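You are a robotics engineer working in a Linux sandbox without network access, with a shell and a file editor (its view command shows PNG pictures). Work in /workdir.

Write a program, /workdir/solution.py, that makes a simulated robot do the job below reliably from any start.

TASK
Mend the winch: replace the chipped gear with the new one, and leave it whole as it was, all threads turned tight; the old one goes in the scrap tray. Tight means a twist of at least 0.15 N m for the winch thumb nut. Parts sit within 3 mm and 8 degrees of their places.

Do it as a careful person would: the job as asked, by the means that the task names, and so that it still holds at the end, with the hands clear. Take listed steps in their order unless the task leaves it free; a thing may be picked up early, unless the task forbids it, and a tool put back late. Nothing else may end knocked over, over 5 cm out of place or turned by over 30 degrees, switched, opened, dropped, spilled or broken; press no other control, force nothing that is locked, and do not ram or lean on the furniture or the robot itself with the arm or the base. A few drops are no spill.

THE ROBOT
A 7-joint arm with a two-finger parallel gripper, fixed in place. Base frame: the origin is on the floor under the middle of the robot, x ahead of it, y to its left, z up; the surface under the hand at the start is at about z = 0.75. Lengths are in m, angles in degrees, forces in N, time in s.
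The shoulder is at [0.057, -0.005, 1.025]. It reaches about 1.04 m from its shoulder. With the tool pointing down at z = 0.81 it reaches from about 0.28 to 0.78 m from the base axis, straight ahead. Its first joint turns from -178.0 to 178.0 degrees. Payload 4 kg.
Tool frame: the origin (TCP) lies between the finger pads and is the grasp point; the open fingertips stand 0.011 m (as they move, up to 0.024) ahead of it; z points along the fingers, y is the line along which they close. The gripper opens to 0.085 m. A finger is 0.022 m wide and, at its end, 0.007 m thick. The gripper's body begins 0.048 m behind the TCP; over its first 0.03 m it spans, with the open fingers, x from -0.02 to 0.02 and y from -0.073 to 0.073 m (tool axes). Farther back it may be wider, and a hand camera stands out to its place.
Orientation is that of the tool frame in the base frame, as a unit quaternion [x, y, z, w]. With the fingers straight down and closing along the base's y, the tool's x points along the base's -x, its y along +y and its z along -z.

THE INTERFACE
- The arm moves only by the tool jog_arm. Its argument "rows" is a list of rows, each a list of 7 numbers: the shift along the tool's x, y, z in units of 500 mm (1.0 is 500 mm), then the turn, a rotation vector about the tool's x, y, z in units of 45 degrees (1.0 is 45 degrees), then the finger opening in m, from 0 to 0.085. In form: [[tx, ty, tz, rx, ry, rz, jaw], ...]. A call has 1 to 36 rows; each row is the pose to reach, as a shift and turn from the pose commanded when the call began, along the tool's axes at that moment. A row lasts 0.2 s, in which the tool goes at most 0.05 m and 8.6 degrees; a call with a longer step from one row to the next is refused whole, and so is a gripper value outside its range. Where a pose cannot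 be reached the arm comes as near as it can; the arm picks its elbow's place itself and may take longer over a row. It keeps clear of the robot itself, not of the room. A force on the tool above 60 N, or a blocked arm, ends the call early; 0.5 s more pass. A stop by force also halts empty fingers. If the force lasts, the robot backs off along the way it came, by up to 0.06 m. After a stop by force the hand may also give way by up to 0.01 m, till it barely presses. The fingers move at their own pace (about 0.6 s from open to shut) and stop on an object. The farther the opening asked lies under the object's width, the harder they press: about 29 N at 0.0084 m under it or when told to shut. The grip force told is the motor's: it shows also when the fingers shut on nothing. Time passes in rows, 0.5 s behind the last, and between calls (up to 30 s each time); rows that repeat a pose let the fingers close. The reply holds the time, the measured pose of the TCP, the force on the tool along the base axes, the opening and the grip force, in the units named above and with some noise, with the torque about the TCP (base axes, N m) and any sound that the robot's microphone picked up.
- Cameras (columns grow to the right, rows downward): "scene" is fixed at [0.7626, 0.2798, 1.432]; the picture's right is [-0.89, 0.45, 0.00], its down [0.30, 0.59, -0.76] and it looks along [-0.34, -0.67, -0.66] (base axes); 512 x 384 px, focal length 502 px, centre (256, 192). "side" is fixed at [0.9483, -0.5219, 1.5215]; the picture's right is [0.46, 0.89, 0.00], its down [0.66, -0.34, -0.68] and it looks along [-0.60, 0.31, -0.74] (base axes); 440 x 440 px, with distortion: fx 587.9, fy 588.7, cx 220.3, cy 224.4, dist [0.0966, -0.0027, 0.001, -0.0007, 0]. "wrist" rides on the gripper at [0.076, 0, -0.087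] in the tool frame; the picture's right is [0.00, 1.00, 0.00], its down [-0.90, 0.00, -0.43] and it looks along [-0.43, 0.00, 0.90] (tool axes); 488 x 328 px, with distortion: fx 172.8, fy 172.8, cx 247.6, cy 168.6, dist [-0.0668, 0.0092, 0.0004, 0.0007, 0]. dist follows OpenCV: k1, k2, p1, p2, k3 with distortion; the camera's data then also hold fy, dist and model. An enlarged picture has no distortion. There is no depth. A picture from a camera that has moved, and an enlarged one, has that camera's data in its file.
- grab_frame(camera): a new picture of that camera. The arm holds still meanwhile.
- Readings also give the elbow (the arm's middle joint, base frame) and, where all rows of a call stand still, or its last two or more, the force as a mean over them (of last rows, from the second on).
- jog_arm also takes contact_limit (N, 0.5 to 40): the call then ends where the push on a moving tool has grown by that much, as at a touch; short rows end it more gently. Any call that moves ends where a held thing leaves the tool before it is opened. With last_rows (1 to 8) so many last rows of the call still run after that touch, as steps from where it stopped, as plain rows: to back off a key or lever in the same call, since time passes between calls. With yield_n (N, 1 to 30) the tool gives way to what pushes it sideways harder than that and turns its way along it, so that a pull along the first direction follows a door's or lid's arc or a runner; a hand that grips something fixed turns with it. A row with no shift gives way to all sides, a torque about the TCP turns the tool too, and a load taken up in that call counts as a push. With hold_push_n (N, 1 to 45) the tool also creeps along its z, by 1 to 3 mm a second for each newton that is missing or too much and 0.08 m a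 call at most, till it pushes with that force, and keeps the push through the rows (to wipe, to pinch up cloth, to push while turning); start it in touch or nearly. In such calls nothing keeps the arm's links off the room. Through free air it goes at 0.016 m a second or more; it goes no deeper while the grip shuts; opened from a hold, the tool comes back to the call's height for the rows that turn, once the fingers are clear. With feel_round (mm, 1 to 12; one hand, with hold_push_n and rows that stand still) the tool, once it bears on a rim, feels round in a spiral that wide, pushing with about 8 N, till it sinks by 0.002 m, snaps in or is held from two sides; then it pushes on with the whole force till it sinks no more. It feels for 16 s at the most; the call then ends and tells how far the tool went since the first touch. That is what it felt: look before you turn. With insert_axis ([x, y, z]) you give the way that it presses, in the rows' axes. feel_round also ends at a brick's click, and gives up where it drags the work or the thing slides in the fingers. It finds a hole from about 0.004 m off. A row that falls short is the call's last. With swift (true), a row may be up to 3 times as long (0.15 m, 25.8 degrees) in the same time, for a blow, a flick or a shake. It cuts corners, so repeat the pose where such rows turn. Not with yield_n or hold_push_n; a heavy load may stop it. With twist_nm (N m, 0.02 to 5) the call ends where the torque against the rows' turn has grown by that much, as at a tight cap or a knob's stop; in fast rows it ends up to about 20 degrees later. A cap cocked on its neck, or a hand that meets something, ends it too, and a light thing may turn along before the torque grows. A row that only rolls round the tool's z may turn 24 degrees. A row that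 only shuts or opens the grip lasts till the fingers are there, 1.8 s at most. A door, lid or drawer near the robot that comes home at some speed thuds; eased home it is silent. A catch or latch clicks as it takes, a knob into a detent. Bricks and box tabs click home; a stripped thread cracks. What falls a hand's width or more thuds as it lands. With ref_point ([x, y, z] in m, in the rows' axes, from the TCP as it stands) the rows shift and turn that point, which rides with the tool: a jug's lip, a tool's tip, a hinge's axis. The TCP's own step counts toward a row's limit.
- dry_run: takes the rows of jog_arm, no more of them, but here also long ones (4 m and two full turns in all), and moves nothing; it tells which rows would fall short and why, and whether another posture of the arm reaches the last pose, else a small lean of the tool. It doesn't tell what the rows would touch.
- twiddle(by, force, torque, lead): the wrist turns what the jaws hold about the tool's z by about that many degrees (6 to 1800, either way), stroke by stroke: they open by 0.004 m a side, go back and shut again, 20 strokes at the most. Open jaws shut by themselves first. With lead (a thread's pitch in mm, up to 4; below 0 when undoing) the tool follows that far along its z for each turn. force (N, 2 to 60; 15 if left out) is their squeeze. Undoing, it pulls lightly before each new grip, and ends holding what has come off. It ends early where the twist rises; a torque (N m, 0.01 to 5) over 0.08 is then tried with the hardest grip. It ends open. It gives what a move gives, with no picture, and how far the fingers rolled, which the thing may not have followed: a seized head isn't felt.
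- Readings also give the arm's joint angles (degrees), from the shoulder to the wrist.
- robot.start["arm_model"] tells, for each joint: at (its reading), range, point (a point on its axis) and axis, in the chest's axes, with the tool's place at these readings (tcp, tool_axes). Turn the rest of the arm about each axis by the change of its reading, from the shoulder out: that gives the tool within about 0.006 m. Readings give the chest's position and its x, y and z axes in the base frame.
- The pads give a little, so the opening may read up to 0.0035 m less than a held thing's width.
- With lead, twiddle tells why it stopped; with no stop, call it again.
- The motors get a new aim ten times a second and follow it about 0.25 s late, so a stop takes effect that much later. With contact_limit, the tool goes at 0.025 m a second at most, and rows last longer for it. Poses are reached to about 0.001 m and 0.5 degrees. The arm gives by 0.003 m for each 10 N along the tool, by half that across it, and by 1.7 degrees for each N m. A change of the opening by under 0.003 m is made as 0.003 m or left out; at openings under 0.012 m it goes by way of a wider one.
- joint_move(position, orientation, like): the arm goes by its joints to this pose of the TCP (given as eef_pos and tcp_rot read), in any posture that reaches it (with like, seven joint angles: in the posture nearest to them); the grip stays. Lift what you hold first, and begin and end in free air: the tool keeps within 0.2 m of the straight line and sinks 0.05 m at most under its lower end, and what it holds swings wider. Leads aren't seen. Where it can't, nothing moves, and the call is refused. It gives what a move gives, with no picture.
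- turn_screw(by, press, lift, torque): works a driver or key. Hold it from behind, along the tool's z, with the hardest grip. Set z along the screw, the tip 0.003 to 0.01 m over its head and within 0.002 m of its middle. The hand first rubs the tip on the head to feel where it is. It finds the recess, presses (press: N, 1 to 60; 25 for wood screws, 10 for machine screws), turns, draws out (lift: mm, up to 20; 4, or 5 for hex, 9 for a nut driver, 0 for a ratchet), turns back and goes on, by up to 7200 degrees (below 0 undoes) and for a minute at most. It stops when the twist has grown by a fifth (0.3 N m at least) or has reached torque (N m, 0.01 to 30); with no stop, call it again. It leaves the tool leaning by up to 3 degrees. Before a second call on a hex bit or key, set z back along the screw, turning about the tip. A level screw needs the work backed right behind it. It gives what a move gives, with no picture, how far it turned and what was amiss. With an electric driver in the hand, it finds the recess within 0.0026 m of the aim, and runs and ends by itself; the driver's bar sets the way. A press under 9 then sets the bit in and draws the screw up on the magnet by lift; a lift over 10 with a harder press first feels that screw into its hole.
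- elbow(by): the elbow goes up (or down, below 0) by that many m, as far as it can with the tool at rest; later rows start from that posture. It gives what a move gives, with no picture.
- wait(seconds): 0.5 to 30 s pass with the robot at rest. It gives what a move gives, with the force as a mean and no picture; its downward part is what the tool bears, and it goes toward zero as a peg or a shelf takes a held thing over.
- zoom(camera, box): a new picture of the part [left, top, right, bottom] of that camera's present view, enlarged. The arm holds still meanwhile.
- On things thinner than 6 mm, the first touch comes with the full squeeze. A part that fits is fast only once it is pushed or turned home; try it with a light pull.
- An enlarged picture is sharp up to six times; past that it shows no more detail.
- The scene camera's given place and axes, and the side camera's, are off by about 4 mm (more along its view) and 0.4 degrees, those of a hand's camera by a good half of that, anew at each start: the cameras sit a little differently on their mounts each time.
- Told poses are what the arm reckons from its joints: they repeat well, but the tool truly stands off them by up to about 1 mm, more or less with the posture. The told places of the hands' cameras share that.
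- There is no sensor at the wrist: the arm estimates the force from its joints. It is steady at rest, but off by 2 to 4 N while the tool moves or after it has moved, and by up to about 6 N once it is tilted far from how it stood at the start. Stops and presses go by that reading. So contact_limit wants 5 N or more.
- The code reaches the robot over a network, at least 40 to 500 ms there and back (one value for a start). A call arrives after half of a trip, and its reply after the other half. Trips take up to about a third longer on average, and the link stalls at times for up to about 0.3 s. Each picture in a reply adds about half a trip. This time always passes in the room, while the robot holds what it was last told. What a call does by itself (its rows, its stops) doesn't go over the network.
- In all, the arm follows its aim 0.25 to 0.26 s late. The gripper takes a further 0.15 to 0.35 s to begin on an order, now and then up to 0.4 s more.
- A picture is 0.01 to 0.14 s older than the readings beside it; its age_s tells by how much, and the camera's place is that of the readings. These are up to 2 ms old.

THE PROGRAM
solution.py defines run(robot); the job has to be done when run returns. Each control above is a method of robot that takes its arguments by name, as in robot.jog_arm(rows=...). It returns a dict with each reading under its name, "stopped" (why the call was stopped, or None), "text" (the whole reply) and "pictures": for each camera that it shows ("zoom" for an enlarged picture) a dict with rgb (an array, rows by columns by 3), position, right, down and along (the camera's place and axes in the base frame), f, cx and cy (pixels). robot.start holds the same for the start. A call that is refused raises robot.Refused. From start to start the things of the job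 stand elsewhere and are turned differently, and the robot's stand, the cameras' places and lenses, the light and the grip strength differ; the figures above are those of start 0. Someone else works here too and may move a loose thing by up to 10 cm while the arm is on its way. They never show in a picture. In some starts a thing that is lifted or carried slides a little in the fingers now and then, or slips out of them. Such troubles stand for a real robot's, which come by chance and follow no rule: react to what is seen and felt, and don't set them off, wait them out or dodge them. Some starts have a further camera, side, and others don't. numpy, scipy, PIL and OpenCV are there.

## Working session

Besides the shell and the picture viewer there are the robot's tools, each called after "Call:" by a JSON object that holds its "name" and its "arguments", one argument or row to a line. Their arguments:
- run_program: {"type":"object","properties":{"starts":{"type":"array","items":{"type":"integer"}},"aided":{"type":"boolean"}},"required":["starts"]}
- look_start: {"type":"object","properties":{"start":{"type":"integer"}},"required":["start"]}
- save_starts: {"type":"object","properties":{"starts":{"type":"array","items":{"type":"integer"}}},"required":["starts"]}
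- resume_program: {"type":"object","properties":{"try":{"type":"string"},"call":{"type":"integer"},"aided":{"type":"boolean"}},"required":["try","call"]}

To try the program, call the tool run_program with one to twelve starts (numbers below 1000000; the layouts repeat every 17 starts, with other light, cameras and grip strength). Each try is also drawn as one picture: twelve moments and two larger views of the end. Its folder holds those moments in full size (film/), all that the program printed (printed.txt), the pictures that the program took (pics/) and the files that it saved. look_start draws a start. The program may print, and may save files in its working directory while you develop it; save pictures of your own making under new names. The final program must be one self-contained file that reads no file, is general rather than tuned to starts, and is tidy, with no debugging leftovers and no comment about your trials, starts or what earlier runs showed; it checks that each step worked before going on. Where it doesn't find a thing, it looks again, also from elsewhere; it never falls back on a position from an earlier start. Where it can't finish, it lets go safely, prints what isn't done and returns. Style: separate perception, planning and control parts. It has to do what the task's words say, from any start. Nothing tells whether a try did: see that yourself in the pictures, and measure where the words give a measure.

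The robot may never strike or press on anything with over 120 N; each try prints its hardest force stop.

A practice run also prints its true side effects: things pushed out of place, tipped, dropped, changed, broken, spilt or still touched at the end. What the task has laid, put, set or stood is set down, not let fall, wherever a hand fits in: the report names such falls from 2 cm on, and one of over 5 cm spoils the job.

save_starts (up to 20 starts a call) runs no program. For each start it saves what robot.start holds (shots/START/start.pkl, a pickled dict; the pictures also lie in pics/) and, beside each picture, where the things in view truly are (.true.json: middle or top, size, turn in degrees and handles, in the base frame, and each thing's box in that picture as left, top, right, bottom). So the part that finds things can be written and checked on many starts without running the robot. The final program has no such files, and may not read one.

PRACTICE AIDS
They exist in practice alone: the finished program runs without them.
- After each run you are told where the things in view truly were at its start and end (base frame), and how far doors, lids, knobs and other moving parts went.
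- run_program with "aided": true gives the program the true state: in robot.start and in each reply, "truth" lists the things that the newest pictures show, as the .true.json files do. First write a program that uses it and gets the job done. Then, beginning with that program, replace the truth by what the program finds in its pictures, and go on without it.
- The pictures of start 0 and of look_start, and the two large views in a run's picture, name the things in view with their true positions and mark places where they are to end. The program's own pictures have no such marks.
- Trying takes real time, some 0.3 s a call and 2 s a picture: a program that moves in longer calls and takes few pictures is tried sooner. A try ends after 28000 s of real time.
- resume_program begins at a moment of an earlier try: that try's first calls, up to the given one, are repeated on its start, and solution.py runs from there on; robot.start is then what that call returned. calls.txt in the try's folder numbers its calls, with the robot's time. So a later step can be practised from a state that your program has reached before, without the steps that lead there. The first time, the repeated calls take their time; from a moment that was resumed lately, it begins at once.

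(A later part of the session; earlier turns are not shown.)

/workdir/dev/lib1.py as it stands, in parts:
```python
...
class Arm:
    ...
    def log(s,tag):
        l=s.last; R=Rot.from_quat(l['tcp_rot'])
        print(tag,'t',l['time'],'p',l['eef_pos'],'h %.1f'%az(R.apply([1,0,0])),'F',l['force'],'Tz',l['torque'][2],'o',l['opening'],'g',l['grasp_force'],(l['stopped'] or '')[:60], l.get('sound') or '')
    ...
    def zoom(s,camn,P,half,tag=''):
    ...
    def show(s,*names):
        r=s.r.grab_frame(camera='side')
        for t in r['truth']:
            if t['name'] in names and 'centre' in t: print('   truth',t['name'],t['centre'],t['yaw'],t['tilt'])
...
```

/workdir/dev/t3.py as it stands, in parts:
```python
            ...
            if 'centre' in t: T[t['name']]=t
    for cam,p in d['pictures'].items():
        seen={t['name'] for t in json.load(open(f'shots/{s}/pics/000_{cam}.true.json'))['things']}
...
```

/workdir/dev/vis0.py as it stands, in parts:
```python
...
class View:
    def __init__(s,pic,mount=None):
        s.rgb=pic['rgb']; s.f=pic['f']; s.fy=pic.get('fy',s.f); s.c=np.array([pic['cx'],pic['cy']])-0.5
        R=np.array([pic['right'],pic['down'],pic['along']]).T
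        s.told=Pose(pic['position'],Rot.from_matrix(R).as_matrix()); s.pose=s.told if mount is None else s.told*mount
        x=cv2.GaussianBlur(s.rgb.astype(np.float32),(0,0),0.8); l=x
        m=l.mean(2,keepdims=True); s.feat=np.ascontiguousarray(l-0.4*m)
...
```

View /workdir/v/m.png

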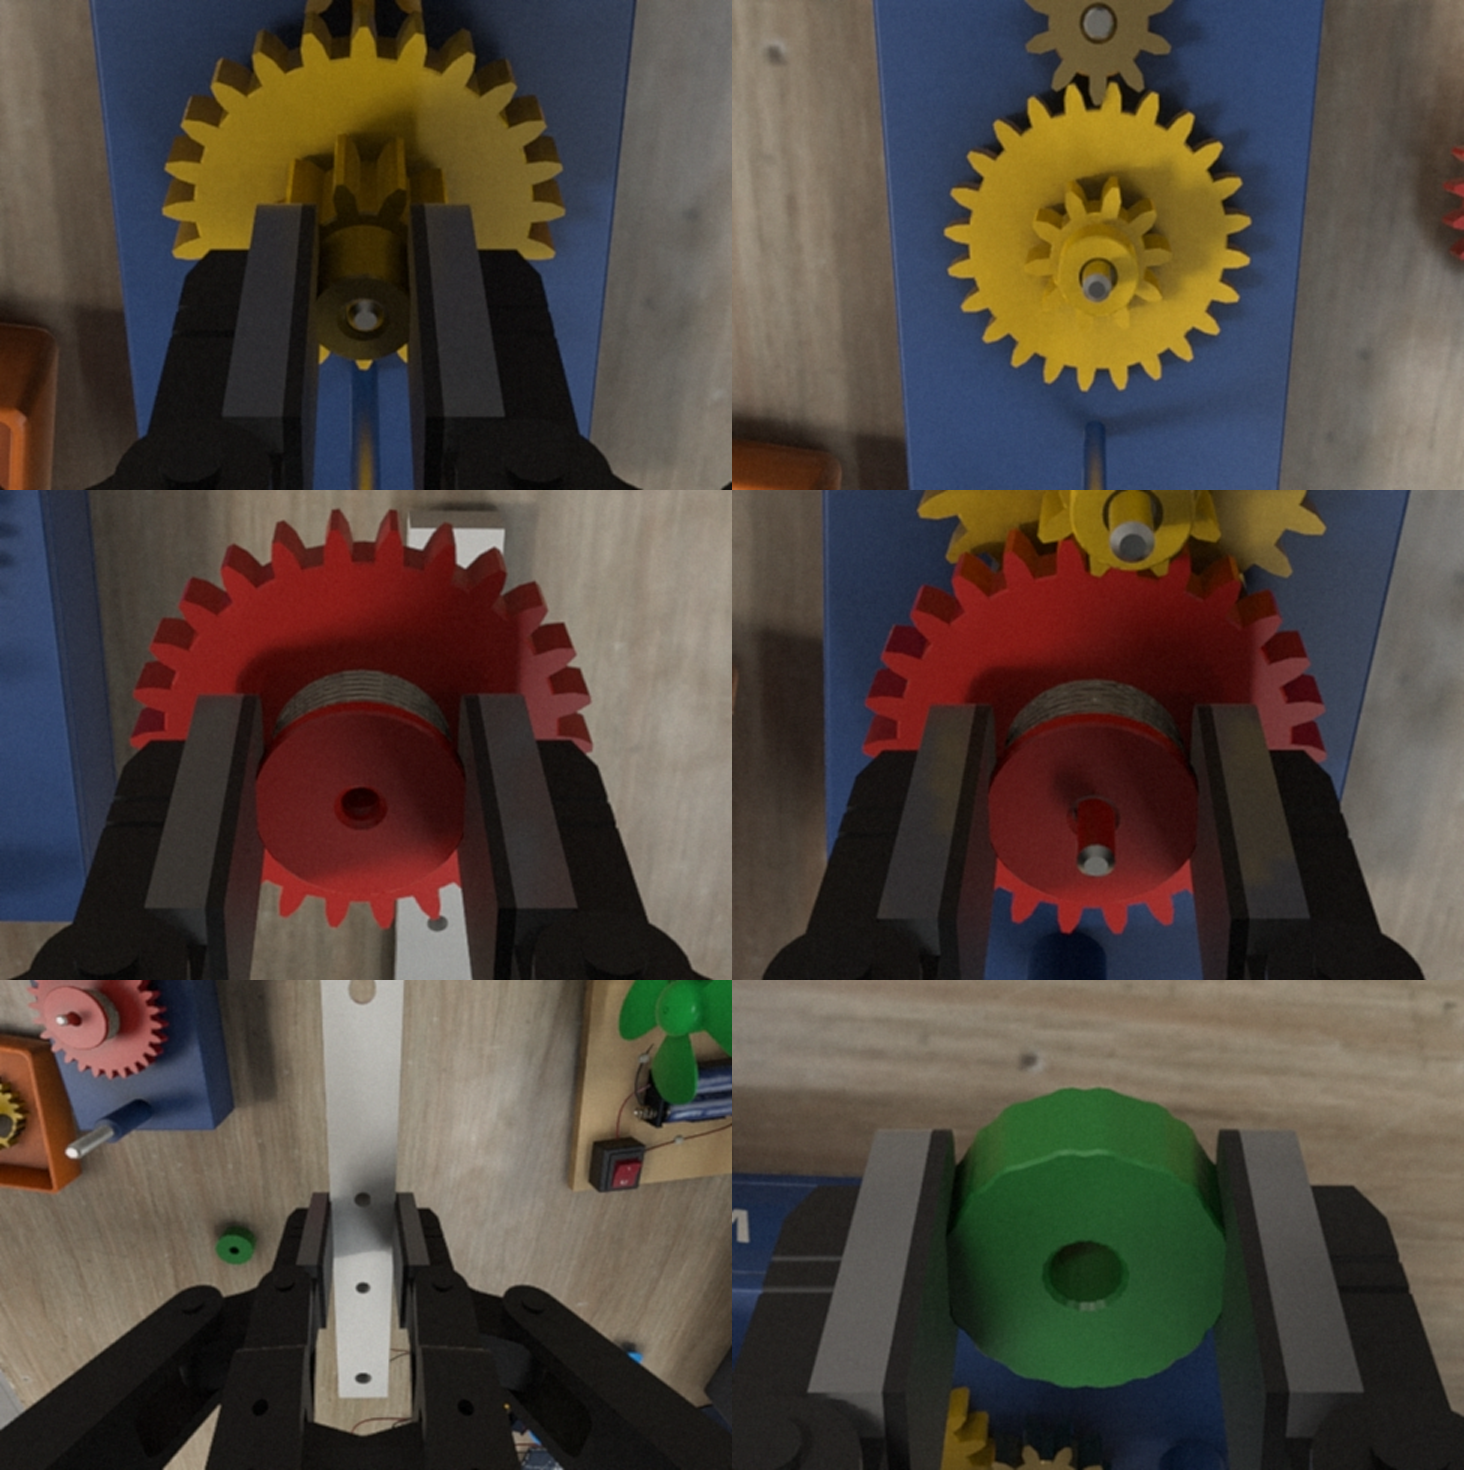

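```bash
mkdir -p /workdir/dev/src; cd /workdir/dev/src
cat > a_geometry.py <<'E'
"""Mend the winch: swap its chipped gear for the new one and put it together again.

Order of work: both thumb nuts, the bridge bar and the drum gear come off and are parked on the
bench; the chipped gear goes into the scrap tray; the new gear, the drum gear, the bar and the nuts
go on, and the nuts are turned tight.

Lengths are in mm and angles in degrees; only Arm and View see the robot's own units. The hand's
frame has its origin at the TCP, z up along the fingers, x toward the hand camera and y along the
line on which the fingers close.
"""
import copy
import itertools
from functools import cached_property, lru_cache

import cv2
import numpy as np
from scipy import ndimage
from scipy.spatial.transform import Rotation

# ======================================================================================= geometry

UP = np.array([0.0, 0.0, 1.0])


def wrap(angle, period=360.0):
    return (angle + period / 2) % period - period / 2


def bearing(vector):
    return np.degrees(np.arctan2(vector[1], vector[0]))


def span(half, step):
    """Evenly spaced values from -half to half, zero among them."""
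    count = int(half / step)
    return np.arange(-count, count + 1) * float(step)


def lattice(*axes):
    return np.array(list(itertools.product(*axes)), float)


def turn_matrix(vector):
    return Rotation.from_rotvec(vector, degrees=True).as_matrix()


def turn_vector(matrix):
    return Rotation.from_matrix(matrix).as_rotvec(degrees=True)


class Pose:
    """A rigid placement. Calling it maps points; a * b is b as given in a's frame."""

    def __init__(self, p=(0, 0, 0), R=np.eye(3)):
        self.p, self.R = np.array(p, float), R

    @staticmethod
    def upright(p, yaw=0.0):
        return Pose(p, turn_matrix(UP * yaw))

    def __call__(self, points):
        return np.asarray(points) @ self.R.T + self.p

    def __mul__(self, other):
        return Pose(self(other.p), self.R @ other.R)

    def inv(self):
        return Pose(-self.p @ self.R, self.R.T)

    def moved(self, shift=(0, 0, 0), turn=(0, 0, 0)):
        """Shifted, and turned about its own origin, both in the outer axes."""
        return Pose(self.p + shift, turn_matrix(turn) @ self.R)

    def at_height(self, z):
        return Pose([self.p[0], self.p[1], z], self.R)

    @property
    def yaw(self):
        return bearing([self.R[0, 0] + self.R[1, 1], self.R[1, 0] - self.R[0, 1]])

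    @property
    def lean(self):
        """The turn that is left once the yaw is taken out."""
        return turn_vector(self.R @ turn_matrix(-UP * self.yaw))

    @property
    def tilt(self):
        return np.degrees(np.arccos(np.clip(self.R[2, 2], -1, 1)))


def circle(radius, x=0.0):
    angles = np.linspace(0, 2 * np.pi, 48, endpoint=False)
    return np.c_[x + radius * np.cos(angles), radius * np.sin(angles)]


def box(x0, x1, y0, y1):
    return np.array([[x1, y1], [x0, y1], [x0, y0], [x1, y0]], float)


def rectangle(length, width):
    return box(-length / 2, length / 2, -width / 2, width / 2)


def cog(teeth, first=0.0):
    """Outline of a module 2 spur gear whose first tooth points along the given angle."""
    radii = teeth + np.array([-2.32, 0.0, 1.7, 1.7, 0.0, -2.32])
    root = 1.65 if teeth > 12 else 1.42
    flanks = np.arcsin(np.array([-root, -1.32, -0.5, 0.5, 1.32, root]) / radii)
    angles = np.radians(first + np.arange(teeth)[:, None] * 360 / teeth) + flanks
    return np.stack([radii * np.cos(angles), radii * np.sin(angles)], -1).reshape(-1, 2)


def trace(outline, height, spacing):
    """Points spread evenly along an outline at a height, and the outline's direction at each."""
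    sides = np.roll(outline, -1, axis=0) - outline
    lengths = np.linalg.norm(sides, axis=1)
    starts = np.r_[0, np.cumsum(lengths)]
    stations = np.arange(0.4 * spacing, starts[-1], spacing)
    side = np.searchsorted(starts, stations) - 1
    directions = sides[side] / lengths[side, None]
    points = outline[side] + directions * (stations - starts[side])[:, None]
    return np.c_[points, np.full(len(side), height)], np.c_[directions, np.zeros(len(side))]


class Slab:
    """An outline extruded from low to high; rims are the heights where it shows as an edge."""

    GRAIN = 0.2

    def __init__(self, outline, low, high, colour=None, rims=()):
        self.outline, self.low, self.high, self.colour, self.rims = outline, low, high, colour, rims
        hull = cv2.convexHull(outline.astype(np.float32))[:, 0]
        self.corners = np.vstack([np.c_[hull, np.full(len(hull), z)] for z in (low, high)])

    def shifted(self, x, z, rims=True):
        return Slab(self.outline + [x, 0], self.low + z, self.high + z, self.colour,
                    [rim + z for rim in self.rims if rims])

    @cached_property
    def _raster(self):
        origin = self.outline.min(0) - 1
        cells = (self.outline - origin) / self.GRAIN
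        inside = np.zeros((cells.max(0)[::-1] + 5).astype(int), np.uint8)
        cv2.fillPoly(inside, [np.round(cells * 16).astype(np.int32)], 1, shift=4)
        return origin, cv2.erode(inside, np.ones((3, 3))) > 0

    def hides(self, points, eye):
        """Which of the points the slab covers, as seen from the eye."""
        origin, inside = self._raster
        rays = eye - points
        ends = (np.array([[self.low + 0.1], [self.high - 0.1]]) - points[:, 2]) / (rays[:, 2] + 1e-9)
        enter, leave = np.clip(np.sort(ends, axis=0), 0, 1)
        stations = enter[:, None] + (leave - enter)[:, None] * np.linspace(0, 1, 12)
        cells = (points[:, None, :2] + stations[..., None] * rays[:, None, :2] - origin) / self.GRAIN
        cells = np.clip(np.round(cells), 0, np.array(inside.shape[::-1]) - 1).astype(int)
        return (leave > enter) & inside[cells[..., 1], cells[..., 0]].any(1)


class Shape:
    """A solid made of slabs, with marks (outline, height) on its faces. The first slab's colour is
    the one it is sought by."""

    def __init__(self, slabs, marks=()):
        self.slabs, self.marks, self.colour = slabs, marks, slabs[0].colour
        self.corners = np.vstack([slab.corners for slab in slabs])
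        self.height = self.corners[:, 2].max()
        self.radius = np.linalg.norm(self.corners[:, :2], axis=1).max()

    @cached_property
    def edges(self):
        lines = [(slab.outline, rim) for slab in self.slabs for rim in slab.rims] + list(self.marks)
        return tuple(np.vstack(part) for part in zip(*(trace(*line, 1.0) for line in lines)))

    @cached_property
    def skin(self):
        return np.vstack([trace(slab.outline, z, 5.0)[0]
                          for slab in self.slabs for z in (slab.low, slab.high)])

    def hides(self, points, eye):
        return np.any([slab.hides(points, eye) for slab in self.slabs], axis=0)

    def carrying(self, loads):
        """This shape with others on it, each given as (shape, x, z, whether its edges count)."""
        slabs = [slab.shifted(x, z, rims) for shape, x, z, rims in loads for slab in shape.slabs]
        marks = [(outline + [x, 0], height + z)
                 for shape, x, z, rims in loads if rims for outline, height in shape.marks]
        return Shape(self.slabs + slabs, list(self.marks) + marks)

E
cat > b_things.py <<'E'

# ======================================================================= the winch, parts and hand

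# The winch's frame lies on the bench under the middle of the bar, x toward the motor.
STUDS_X, GEAR_X, DRUM_X, MOTOR_X = (72.0, -72.0), 12.0, -24.0, 46.0
DECK_Z, BAR_Z, NUT_Z, SHAFT_TIP_Z, STUD_TIP_Z = 36.0, 66.0, 76.0, 72.6, 90.0
WHEEL_TEETH, PINION_TEETH, DRUM_TEETH = 24, 10, 26
WHEEL_FIRST_TOOTH = 7.5
THREAD_PITCH, THREAD_TURNS = 1.0, 6.0
TRAY_FLOOR = 4.0
BENCH_Z = 750.0  # roughly; the true height is felt

FRAME = Shape(
    [Slab(rectangle(167.4, 71.5), 0, DECK_Z + 0.3, "blue", [DECK_Z + 0.3])]
    + [Slab(circle(6, x), DECK_Z, BAR_Z, "blue") for x in STUDS_X]
    + [Slab(circle(3, x), BAR_Z, STUD_TIP_Z - 1) for x in STUDS_X]
    + [Slab(circle(2, x), DECK_Z, SHAFT_TIP_Z - 1) for x in (GEAR_X, DRUM_X)],
    [(circle(2, x), STUD_TIP_Z) for x in STUDS_X]
    + [(circle(1.3, x), SHAFT_TIP_Z) for x in (GEAR_X, DRUM_X)])
MOTOR = Shape([Slab(cog(PINION_TEETH), 0, 8.6, None, [8.6])])
GEAR = Shape([Slab(cog(WHEEL_TEETH, WHEEL_FIRST_TOOTH), 0, 6.7, "yellow", [0, 6.7]),
              Slab(cog(PINION_TEETH), 6.7, 18.7, "yellow", [6.7, 18.7]),
              Slab(circle(5.9), 18.7, 29, "yellow", [29])], [(circle(2.9), 29)])
DRUM = Shape([Slab(cog(DRUM_TEETH), 9.5, 16, "red", [9.5, 16]),
              Slab(circle(6), 0, 9.5, "red"),
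              Slab(circle(11), 16, 27),
              Slab(circle(11.9), 27, 29, "red", [27, 29])], [(circle(2.9), 29)])
BAR = Shape([Slab(rectangle(168, 20), 0, 10, "white", [0, 10])],
            [(circle(3.3, x), 10) for x in STUDS_X] + [(circle(2.4, x), 10) for x in (GEAR_X, DRUM_X)])
NUT = Shape([Slab(circle(12.85), 3.7, 14, "green", [3.7, 14]), Slab(circle(6), 0, 3.7, "green")],
            [(circle(3.5), 14)])
TRAY = Shape([Slab(rectangle(88, 100), 0, TRAY_FLOOR, "orange")]
             + [Slab(box(x, x + 4, -50, 50), 0, 24, "orange") for x in (-44, 40)]
             + [Slab(box(-44, 44, y, y + 4), 0, 24, "orange") for y in (-50, 46)])
WHOLE_WINCH = FRAME.carrying([(GEAR, GEAR_X, DECK_Z, False), (DRUM, DRUM_X, DECK_Z, False),
                              (MOTOR, MOTOR_X, DECK_Z, False), (BAR, 0, BAR_Z, True)]
                             + [(NUT, x, NUT_Z, True) for x in STUDS_X])


class Thing:
    """Something on the bench. A part of the winch also has a seat there (x, z), the height of the
    pin that it goes over, the width at which it is gripped and the TCP's height over its foot."""

    def __init__(self, name, shape, seat=None, pin_z=None, width=None, grip_z=None):
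        self.name, self.shape, self.pin_z, self.width, self.grip_z = name, shape, pin_z, width, grip_z
        self.seat = seat and Pose([seat[0], 0, seat[1]])
        self.pose = None
        self.mounted = False


def fingertip_depth(opening):
    """How far the fingertips stand out beyond the TCP."""
    return float(np.interp(opening, [13, 26, 45, 65, 85], [24.3, 23.8, 21.9, 17.8, 11.0]))


@lru_cache(maxsize=None)
def hand_shape(opening):
    tip, inner = -fingertip_depth(opening), opening / 2
    links = [(11.5, inner + 8, tip, tip + 20), (13, inner + 16, tip + 20, tip + 38),
             (16, inner + 28, tip + 38, 32), (20, min(inner + 42, 73), 32, 48)]
    fingers = [Slab(box(-half, half, side * inner, side * outer), low, high)
               for half, outer, low, high in links for side in (-1, 1)]
    return Shape(fingers + [Slab(box(-20, 20, -70, 70), 48, 78), Slab(circle(42), 78, 160),
                            Slab(box(-60, -35, -18, 18), 82, 125)])


CAMERA_HOUSING = Shape([Slab(box(62, 100, -15, 15), 79, 120)])

E
cat > c_perception.py <<'E'

# ===================================================================================== perception

# Colour: (hue, how far off the hue may be, least saturation)
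HUES = {"red": (357, 13, 0.33), "orange": (21, 9, 0.42), "yellow": (50, 12, 0.48),
        "green": (128, 32, 0.24), "blue": (219, 13, 0.33)}
LABELS = {colour: number for number, colour in enumerate([None, *HUES, "white"])}

# How far a fit may stray from its guess, as (x, y, z, turns about x, y, z).
STANDING = np.array([3, 3, 0.02, 0.01, 0.01, 3])
ON_A_PIN = np.array([0.3, 0.3, 3, 0.01, 0.01, 3])
IN_THE_HAND = np.array([3, 0.5, 3, 0.3, 4, 3])
ONLY_TURNED = np.array([0.2, 0.2, 0.02, 0.01, 0.01, 5])
LEVEL = np.array([5, 5, 5, 0.05, 0.05, 3])
CAMERA_MOUNT = np.array([2, 2, 2, 0.25, 0.25, 0.25])


def camera_pose(picture):
    axes = np.array([picture["right"], picture["down"], picture["along"]]).T
    return Pose(np.array(picture["position"]) * 1000, Rotation.from_matrix(axes).as_matrix())


def lens_matrix(picture):
    return np.array([[picture["f"], 0, picture["cx"] - 0.5],
                     [0, picture.get("fy", picture["f"]), picture["cy"] - 0.5], [0, 0, 1]])


class View:
    """A picture with its camera. blockers are the (shape, pose) pairs that ride in front of it."""

    def __init__(self, picture, correction=Pose()):
        lens = lens_matrix(picture)
        self.rgb = np.ascontiguousarray(picture["rgb"], np.uint8)
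        if picture.get("dist") is not None:
            self.rgb = cv2.undistort(self.rgb, lens, np.array(picture["dist"], float))
        self.focal, self.centre = lens.diagonal()[:2], lens[:2, 2]
        self.size = np.array(self.rgb.shape[1::-1])
        self.told = camera_pose(picture)
        self.pose = self.told * correction
        self.hand, self.blockers = None, []

    def from_hand(self):
        """The same view with the hand's frame as the outer frame."""
        view, back = copy.copy(self), self.hand.inv()
        view.pose, view.hand = back * self.pose, Pose()
        view.blockers = [(shape, back * pose) for shape, pose in self.blockers]
        return view

    def project(self, points):
        local = self.pose.inv()(points)
        return local[..., :2] / np.maximum(local[..., 2:], 1) * self.focal + self.centre

    def contains(self, pixels, margin=0):
        return ((pixels >= margin) & (pixels <= self.size - 1 - margin)).all(-1)

    def ray(self, pixel):
        return self.pose.R @ np.r_[(pixel - self.centre) / self.focal, 1]

    def hit(self, pixel, height):
        """Where a pixel's ray meets a level plane."""
        ray = self.ray(pixel)
        return self.pose.p + ray * (height - self.pose.p[2]) / min(ray[2], -1e-3)

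    def scale(self, point):
        """Pixels to the mm at a point."""
        return self.focal[0] / max(self.pose.inv()(point)[2], 1)

    @cached_property
    def smooth(self):
        return cv2.GaussianBlur(self.rgb.astype(np.float32), (0, 0), 0.8)

    @cached_property
    def labels(self):
        """The colour of each pixel. White is what is pale, and bluer than the bench around it."""
        hue, saturation, value = cv2.split(cv2.cvtColor(self.smooth / 255, cv2.COLOR_RGB2HSV))
        labels = np.zeros(hue.shape, np.uint8)
        reach = int(np.clip(40 * self.scale(self.hit(self.centre, BENCH_Z)), 9, 151)) | 1
        blue = self.smooth[..., 2]
        around = cv2.morphologyEx(blue, cv2.MORPH_OPEN, np.ones((reach, reach), np.uint8))
        labels[(saturation < 0.22) & (blue > 1.22 * cv2.blur(around, (reach, reach)) + 5)] = LABELS["white"]
        for colour, (middle, spread, least) in HUES.items():
            labels[(np.abs(wrap(hue - middle)) < spread) & (saturation > least) & (value > 0.1)] = LABELS[colour]
        return labels

    def blobs(self, colour):
        """Patches of a colour, as (middle, area in pixels)."""
        mask = (self.labels == LABELS[colour]).astype(np.uint8)
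        mask = cv2.morphologyEx(mask, cv2.MORPH_CLOSE, np.ones((3, 3), np.uint8))
        _, _, stats, middles = cv2.connectedComponentsWithStats(mask)
        return list(zip(middles[1:], stats[1:, cv2.CC_STAT_AREA]))

    def paint(self, canvas, corners, value, origin=0):
        hull = cv2.convexHull(np.clip(self.project(corners) - origin, -9e3, 9e3).astype(np.float32))
        cv2.fillConvexPoly(canvas, np.round(hull * 16).astype(np.int32), value, shift=4)

    def covered(self, solids, floor):
        """The pixels in which the hand or the solids may cover what lies at a height."""
        canvas = np.zeros(self.size[::-1], np.uint8)
        for shape, pose in [*self.blockers, *solids]:
            for corners in (pose(slab.corners) for slab in shape.slabs):
                if floor + 5 < corners[:, 2].max() and corners[:, 2].min() < self.pose.p[2] - 15:
                    self.paint(canvas, corners, 1)
        return canvas > 0

    def overlap(self, shape, pose, covered):
        """How well the shape's colours match the picture (0 to 1), and the share of it in sight."""
        pixels = self.project(pose(shape.corners))
        margin = 0.15 * np.ptp(pixels, axis=0).min() + 2
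        wanted = np.array([pixels.min(0) - margin, pixels.max(0) + margin])
        (left, top), (right, bottom) = window = np.clip(wanted, 0, self.size).astype(int)
        if right - left < 3 or bottom - top < 3:
            return 0.0, 0.0
        canvas = np.zeros((bottom - top, right - left), np.uint8)
        for slab in sorted(shape.slabs, key=lambda slab: pose(slab.corners)[:, 2].mean()):
            self.paint(canvas, pose(slab.corners), LABELS[slab.colour], window[0])
        seen = ~covered[top:bottom, left:right]
        expected, found = canvas[seen], self.labels[top:bottom, left:right][seen]
        matches = [np.sum((expected == label) & (found == label)) / max(np.sum((expected == label) | (found == label)), 1)
                   for label in {LABELS[slab.colour] for slab in shape.slabs if slab.colour}]
        in_frame = canvas.size / np.prod(wanted[1] - wanted[0])
        return np.mean(matches), in_frame * np.count_nonzero(expected) / max(np.count_nonzero(canvas), 1)

    @cached_property
    def contrast(self):
        """The picture on a scale where a step tells the ratio of two colours."""
        levels = np.log(self.smooth + 20)
        return levels - 0.4 * levels.mean(2, keepdims=True)

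    def visible_edges(self, shape, pose, solids):
        """The shape's edge points that are in sight, and the direction across each in the picture."""
        points, directions = pose(shape.edges[0]), shape.edges[1] @ pose.R.T
        shown = self.contains(self.project(points), 3)
        for solid, place in [(shape, pose), *self.blockers, *solids]:
            shown[shown] = ~solid.hides(place.inv()(points[shown]), place.inv()(self.pose.p))
        points = points[shown]
        along = self.project(points + 0.1 * directions[shown]) - self.project(points)
        along /= np.linalg.norm(along, axis=1, keepdims=True) + 1e-9
        return points, along[:, ::-1] * [1, -1]

    def slopes(self, blur):
        """Structure tensor (xx, xy, yy) of the picture, scaled to tell the height of a step."""
        image = cv2.GaussianBlur(self.contrast, (0, 0), blur)
        down, right = (2.5 * blur * slope for slope in np.gradient(image, axis=(0, 1)))
        return np.stack([(right * right).sum(2), (right * down).sum(2), (down * down).sum(2)], -1)

    def nearest_edges(self, pixels, normals, reach):
        """How far along each normal the best edge lies, in pixels, and how clear it is (0 to 1)."""
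        steps = span(reach + 1.5, 0.5)
        spots = (pixels[:, None] + steps[:, None] * normals[:, None]).astype(np.float32)
        profile = cv2.remap(self.contrast, spots[..., 0], spots[..., 1], cv2.INTER_CUBIC,
                            borderMode=cv2.BORDER_REPLICATE)
        slope = np.linalg.norm(profile[:, 2:] - profile[:, :-2], axis=2)
        before, here, after, steps = slope[:, :-2], slope[:, 1:-1], slope[:, 2:], steps[2:-2]
        merit = (here >= before) * (here > after) * np.minimum(here, 0.25) * np.exp(-(steps / reach) ** 2)
        best = np.arange(len(merit)), merit.argmax(1)
        bend = np.minimum(before[best] - 2 * here[best] + after[best], -1e-6)
        clarity = (merit[best] > 0) * np.clip((here[best] - 0.015) / 0.06, 0, 1)
        return (steps[best[1]] + 0.25 * (before[best] - after[best]) / bend) * (clarity > 0), clarity


def best_by_edges(view, shape, poses, shifts, solids=()):
    """Of the poses, each tried at all the shifts, the one whose edges show best."""
    slopes = view.slopes(max(1.0, 0.45 * view.scale(poses[0].p)))
    best = (-1.0, poses[0])
    for pose in poses:
        points, normals = view.visible_edges(shape, pose, solids)
        if len(points) < 20:
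            continue
        stride = 1 + len(points) // 400
        x, y = normals[::stride].T
        pixels = np.clip(np.round(view.project(points[::stride] + shifts[:, None])), 0, view.size - 1).astype(int)
        xx, xy, yy = np.moveaxis(slopes[pixels[..., 1], pixels[..., 0]], -1, 0)
        across = np.maximum(xx * x * x + 2 * xy * x * y + yy * y * y, 0)
        scores = np.clip(np.sqrt(across) - np.sqrt(np.maximum(xx + yy - across, 0)), 0, 0.25).mean(1)
        if scores.max() > best[0]:
            best = (scores.max(), pose.moved(shifts[scores.argmax()]))
    return best[1]


def fit_edges(views, shape, guess, slack, solids=(), mount_slack=np.full(6, 1e-4)):
    """Least-squares fit of a shape to the edges in the views. Gives its pose, the share of its
    edges that were found, and the correction of the camera's mount."""
    change, prior = np.zeros(12), np.diag(1 / np.r_[slack, mount_slack] ** 2)
    pose, correction, views = guess, Pose(), [(copy.copy(view), view.pose) for view in views]
    for reach_mm in (1.2, 1.2, 0.8, 0.6, 0.5):
        normal, pull, found = prior.copy(), -prior @ change, [np.zeros(1)]
        for view, told in views:
            view.pose = told * correction
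            points, normals = view.visible_edges(shape, pose, solids)
            if len(points) < 20:
                continue
            reach = max(reach_mm * view.scale(pose.p), 1.5)
            offsets, clarity = view.nearest_edges(view.project(points), normals, reach)
            local = view.pose.inv()(points)
            flat = normals * view.focal / local[:, 2:]
            rates = np.c_[flat, -(flat * local[:, :2]).sum(1) / local[:, 2]]
            outer = rates @ view.pose.R.T
            rows = np.c_[outer, np.radians(np.cross(points - pose.p, outer)), -rates, -np.radians(np.cross(local, rates))]
            weights = 0.5 * clarity / (1 + (offsets / (0.4 * reach)) ** 2)
            normal += rows.T @ (rows * weights[:, None])
            pull += rows.T @ (offsets * weights)
            found.append((clarity > 0.2) & (np.abs(offsets) < 0.6 * reach))
        change += np.linalg.solve(normal, pull)
        pose, correction = guess.moved(change[:3], change[3:6]), Pose().moved(change[6:9], change[9:])
    return pose, np.concatenate(found).mean(), correction


def climb(score, pose, moves, scales):
    """Improves a pose by trying each move (shift and turn) both ways, in ever smaller steps."""
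    best = score(pose)
    for scale in scales:
        for _ in range(6):
            before = best
            for move, sign in itertools.product(moves, (scale, -scale)):
                other = pose.moved(sign * move[:3], sign * move[3:])
                value = score(other)
                if value > best:
                    best, pose = value, other
            if best == before:
                break
    return best, pose


def colour_score(views, shape, solids, floor):
    """A function that tells how well a pose of the shape matches the colours in the views."""
    covered = [view.covered(solids, floor) for view in views]

    def score(pose):
        matches, shares = np.array([view.overlap(shape, pose, mask) for view, mask in zip(views, covered)]).T
        return matches @ shares / max(shares.sum(), 0.5)
    return score


def find_standing(views, shape, floor, solids=(), round_one=False):
    """Where the shape may stand upright at a height, by its colours: (match, pose), best first."""
    score = colour_score(views, shape, solids, floor)
    moves = np.eye(6)[[0, 1] if round_one else [0, 1, 5]]
    footprint = cv2.contourArea(shape.slabs[0].outline.astype(np.float32))
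    found, tried = [], []
    for view in views:
        for middle, area in view.blobs(shape.colour):
            place = Pose(view.hit(middle, floor + shape.height / 2)).at_height(floor)
            if (not 0.2 < area / view.scale(place.p) ** 2 / footprint < 4 or np.linalg.norm(place.p[:2]) > 1000
                    or any(np.linalg.norm(place.p - other) < 8 for other in tried)):
                continue
            tried.append(place.p)
            guess = max((place.moved(turn=UP * yaw) for yaw in range(0, 1 if round_one else 360, 10)), key=score)
            if score(guess) > 0.12:
                found.append(climb(score, guess, moves, (8, 4, 2, 1)))
    found.sort(key=lambda item: -item[0])
    return [item for number, item in enumerate(found)
            if all(np.linalg.norm(item[1].p - other.p) > 15 for _, other in found[:number])]


def yaw_choices(shape, pose, unknown):
    """The turns of a part about its own axis that are worth trying."""
    if shape is BAR:
        turns = np.r_[span(4, 0.8), span(4, 0.8) + 180] if unknown else span(1.6, 0.8)
    else:
        turns = {GEAR: span(7.5, 2.5), DRUM: span(7, 2.3), MOTOR: span(18, 3)}.get(shape, [0])
    return [pose * Pose.upright((0, 0, 0), turn) for turn in turns]


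def with_pinion_phase(view, shape, pose, solids):
    """A gear's wheel looks the same tooth after tooth; its pinion tells which tooth is which."""
    if shape is not GEAR:
        return pose
    turns = [pose * Pose.upright((0, 0, 0), turn) for turn in np.arange(-90, 90, 360 / WHEEL_TEETH)]
    return best_by_edges(view, Shape([GEAR.slabs[1], GEAR.slabs[2]]), turns, np.zeros((1, 3)), solids)


def pinpoint(view, shape, guess, solids, slack=STANDING, reach=(7, 7, 0)):
    """The exact pose of an upright thing near a guess, and the share of its edges that show."""
    shifts = lattice(*(span(half, 1) for half in reach))
    pose = best_by_edges(view, shape, yaw_choices(shape, guess, reach[0] > 2), shifts, solids)
    pose = with_pinion_phase(view, shape, fit_edges([view], shape, pose, slack, solids)[0], solids)
    return fit_edges([view], shape, pose, slack, solids)[:2]


def measure_grip(view, shape, guess):
    """How a part sits in the hand, and the share of its edges that show."""
    view, pivot = view.from_hand(), Pose(UP * -18)
    pitches = [pivot.moved(turn=(0, pitch, 0)) * pivot.inv() * guess for pitch in span(21, 3)]
    poses = [pose for pitched in pitches for pose in yaw_choices(shape, pitched, False)]
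    pose = best_by_edges(view, shape, poses, lattice(span(7, 1), [0], np.arange(-10, 5, 2)))
    for _ in range(2):
        pose, share, _ = fit_edges([view], shape, pose, IN_THE_HAND)
    return pose, share


def bench_tones(view, points):
    """Warmth, greenness and log brightness of the picture at the points; nan where they are hidden."""
    pixels = view.project(points)
    columns, rows = np.moveaxis(np.clip(np.round(pixels), 0, view.size - 1).astype(int), -1, 0)
    red, green, blue = np.moveaxis(view.smooth[rows, columns], -1, 0)
    total = red + green + blue + 1
    tones = np.stack([(red - blue) / total, (2 * green - red - blue) / total, np.log(total)], -1)
    tones[~view.contains(pixels, 2) | view.covered((), points[..., 2].min())[rows, columns]] = np.nan
    return tones


def bare_bench(views, points, sample):
    """Which of the points some view shows to be bare bench, as it looks at most sample points."""
    bare = np.zeros(points.shape[:-1], bool)
    for view in views:
        reference = bench_tones(view, sample)
        if np.isfinite(reference[:, 0]).sum() > 20:
            off = np.nan_to_num(bench_tones(view, points) - np.nanmedian(reference, axis=0), nan=9)
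            bare |= ((off > [-0.03, -0.035, -0.8]) & (off < [0.07, 0.035, 0.4])).all(-1)
    return bare


class HandCamera:
    """Takes enlarged pictures from the hand and knows how the camera truly sits on it."""

    def __init__(self, robot, arm):
        self.robot, self.arm = robot, arm
        self.frame = robot.start["pictures"]["wrist"]
        self.size = np.array(self.frame["rgb"].shape[1::-1], float)
        self.mount = arm.pose.inv() * camera_pose(self.frame)
        self.correction = Pose()

    def look(self, points=None, margin=10):
        """A view that just holds the points and a margin in mm; with none, all there is to see."""
        middle, size = self.size / 2, self.size
        if points is not None:
            local = (self.arm.pose * self.mount).inv()(points)
            local[:, 2] = np.maximum(local[:, 2], 0.6 * np.linalg.norm(local[:, :2], axis=1))
            pixels = cv2.projectPoints(local, np.zeros(3), np.zeros(3), lens_matrix(self.frame),
                                       np.array(self.frame.get("dist", np.zeros(5)), float))[0][:, 0]
            extent = np.ptp(pixels, axis=0) + 2 * margin * self.frame["f"] / local[:, 2].mean()
            size = self.size * np.clip((extent / self.size).max(), 1 / 6, 1)
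            middle = np.clip((pixels.min(0) + pixels.max(0)) / 2, size / 2, self.size - size / 2)
        reply = self.robot.zoom(camera="wrist", box=np.r_[middle - size / 2, middle + size / 2].tolist())
        view = View(reply["pictures"]["zoom"], self.correction)
        view.hand = view.told * self.mount.inv()
        view.blockers = [(hand_shape(round(self.arm.opening)), view.hand)]
        return view

    def calibrate(self, views, winch):
        """Finds the mount's error from views of the whole winch all round; gives the winch's pose."""
        shifts = lattice(span(7, 1), span(7, 1), [0])
        for view in views:
            turned = [winch.moved(turn=UP * turn) for turn in span(2.4, 0.8)]
            alone = best_by_edges(view, WHOLE_WINCH, turned, shifts)
            alone = fit_edges([view], WHOLE_WINCH, alone, LEVEL)[0]
            view.aligned = winch * alone.inv() * view.pose
        winch, self.correction = solve_mount(views, winch)
        for view in views:
            view.pose = view.told * self.correction
        winch, share, rest = fit_edges(views, WHOLE_WINCH, winch, LEVEL, mount_slack=CAMERA_MOUNT)
        self.correction = self.correction * rest
        return winch, share

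    def raise_by(self, height):
        """Moves the camera along the hand, the one error that views from all round cannot show."""
        self.correction = self.correction.moved(self.mount.R.T @ UP * height)

E
```

```text
(no output)
```

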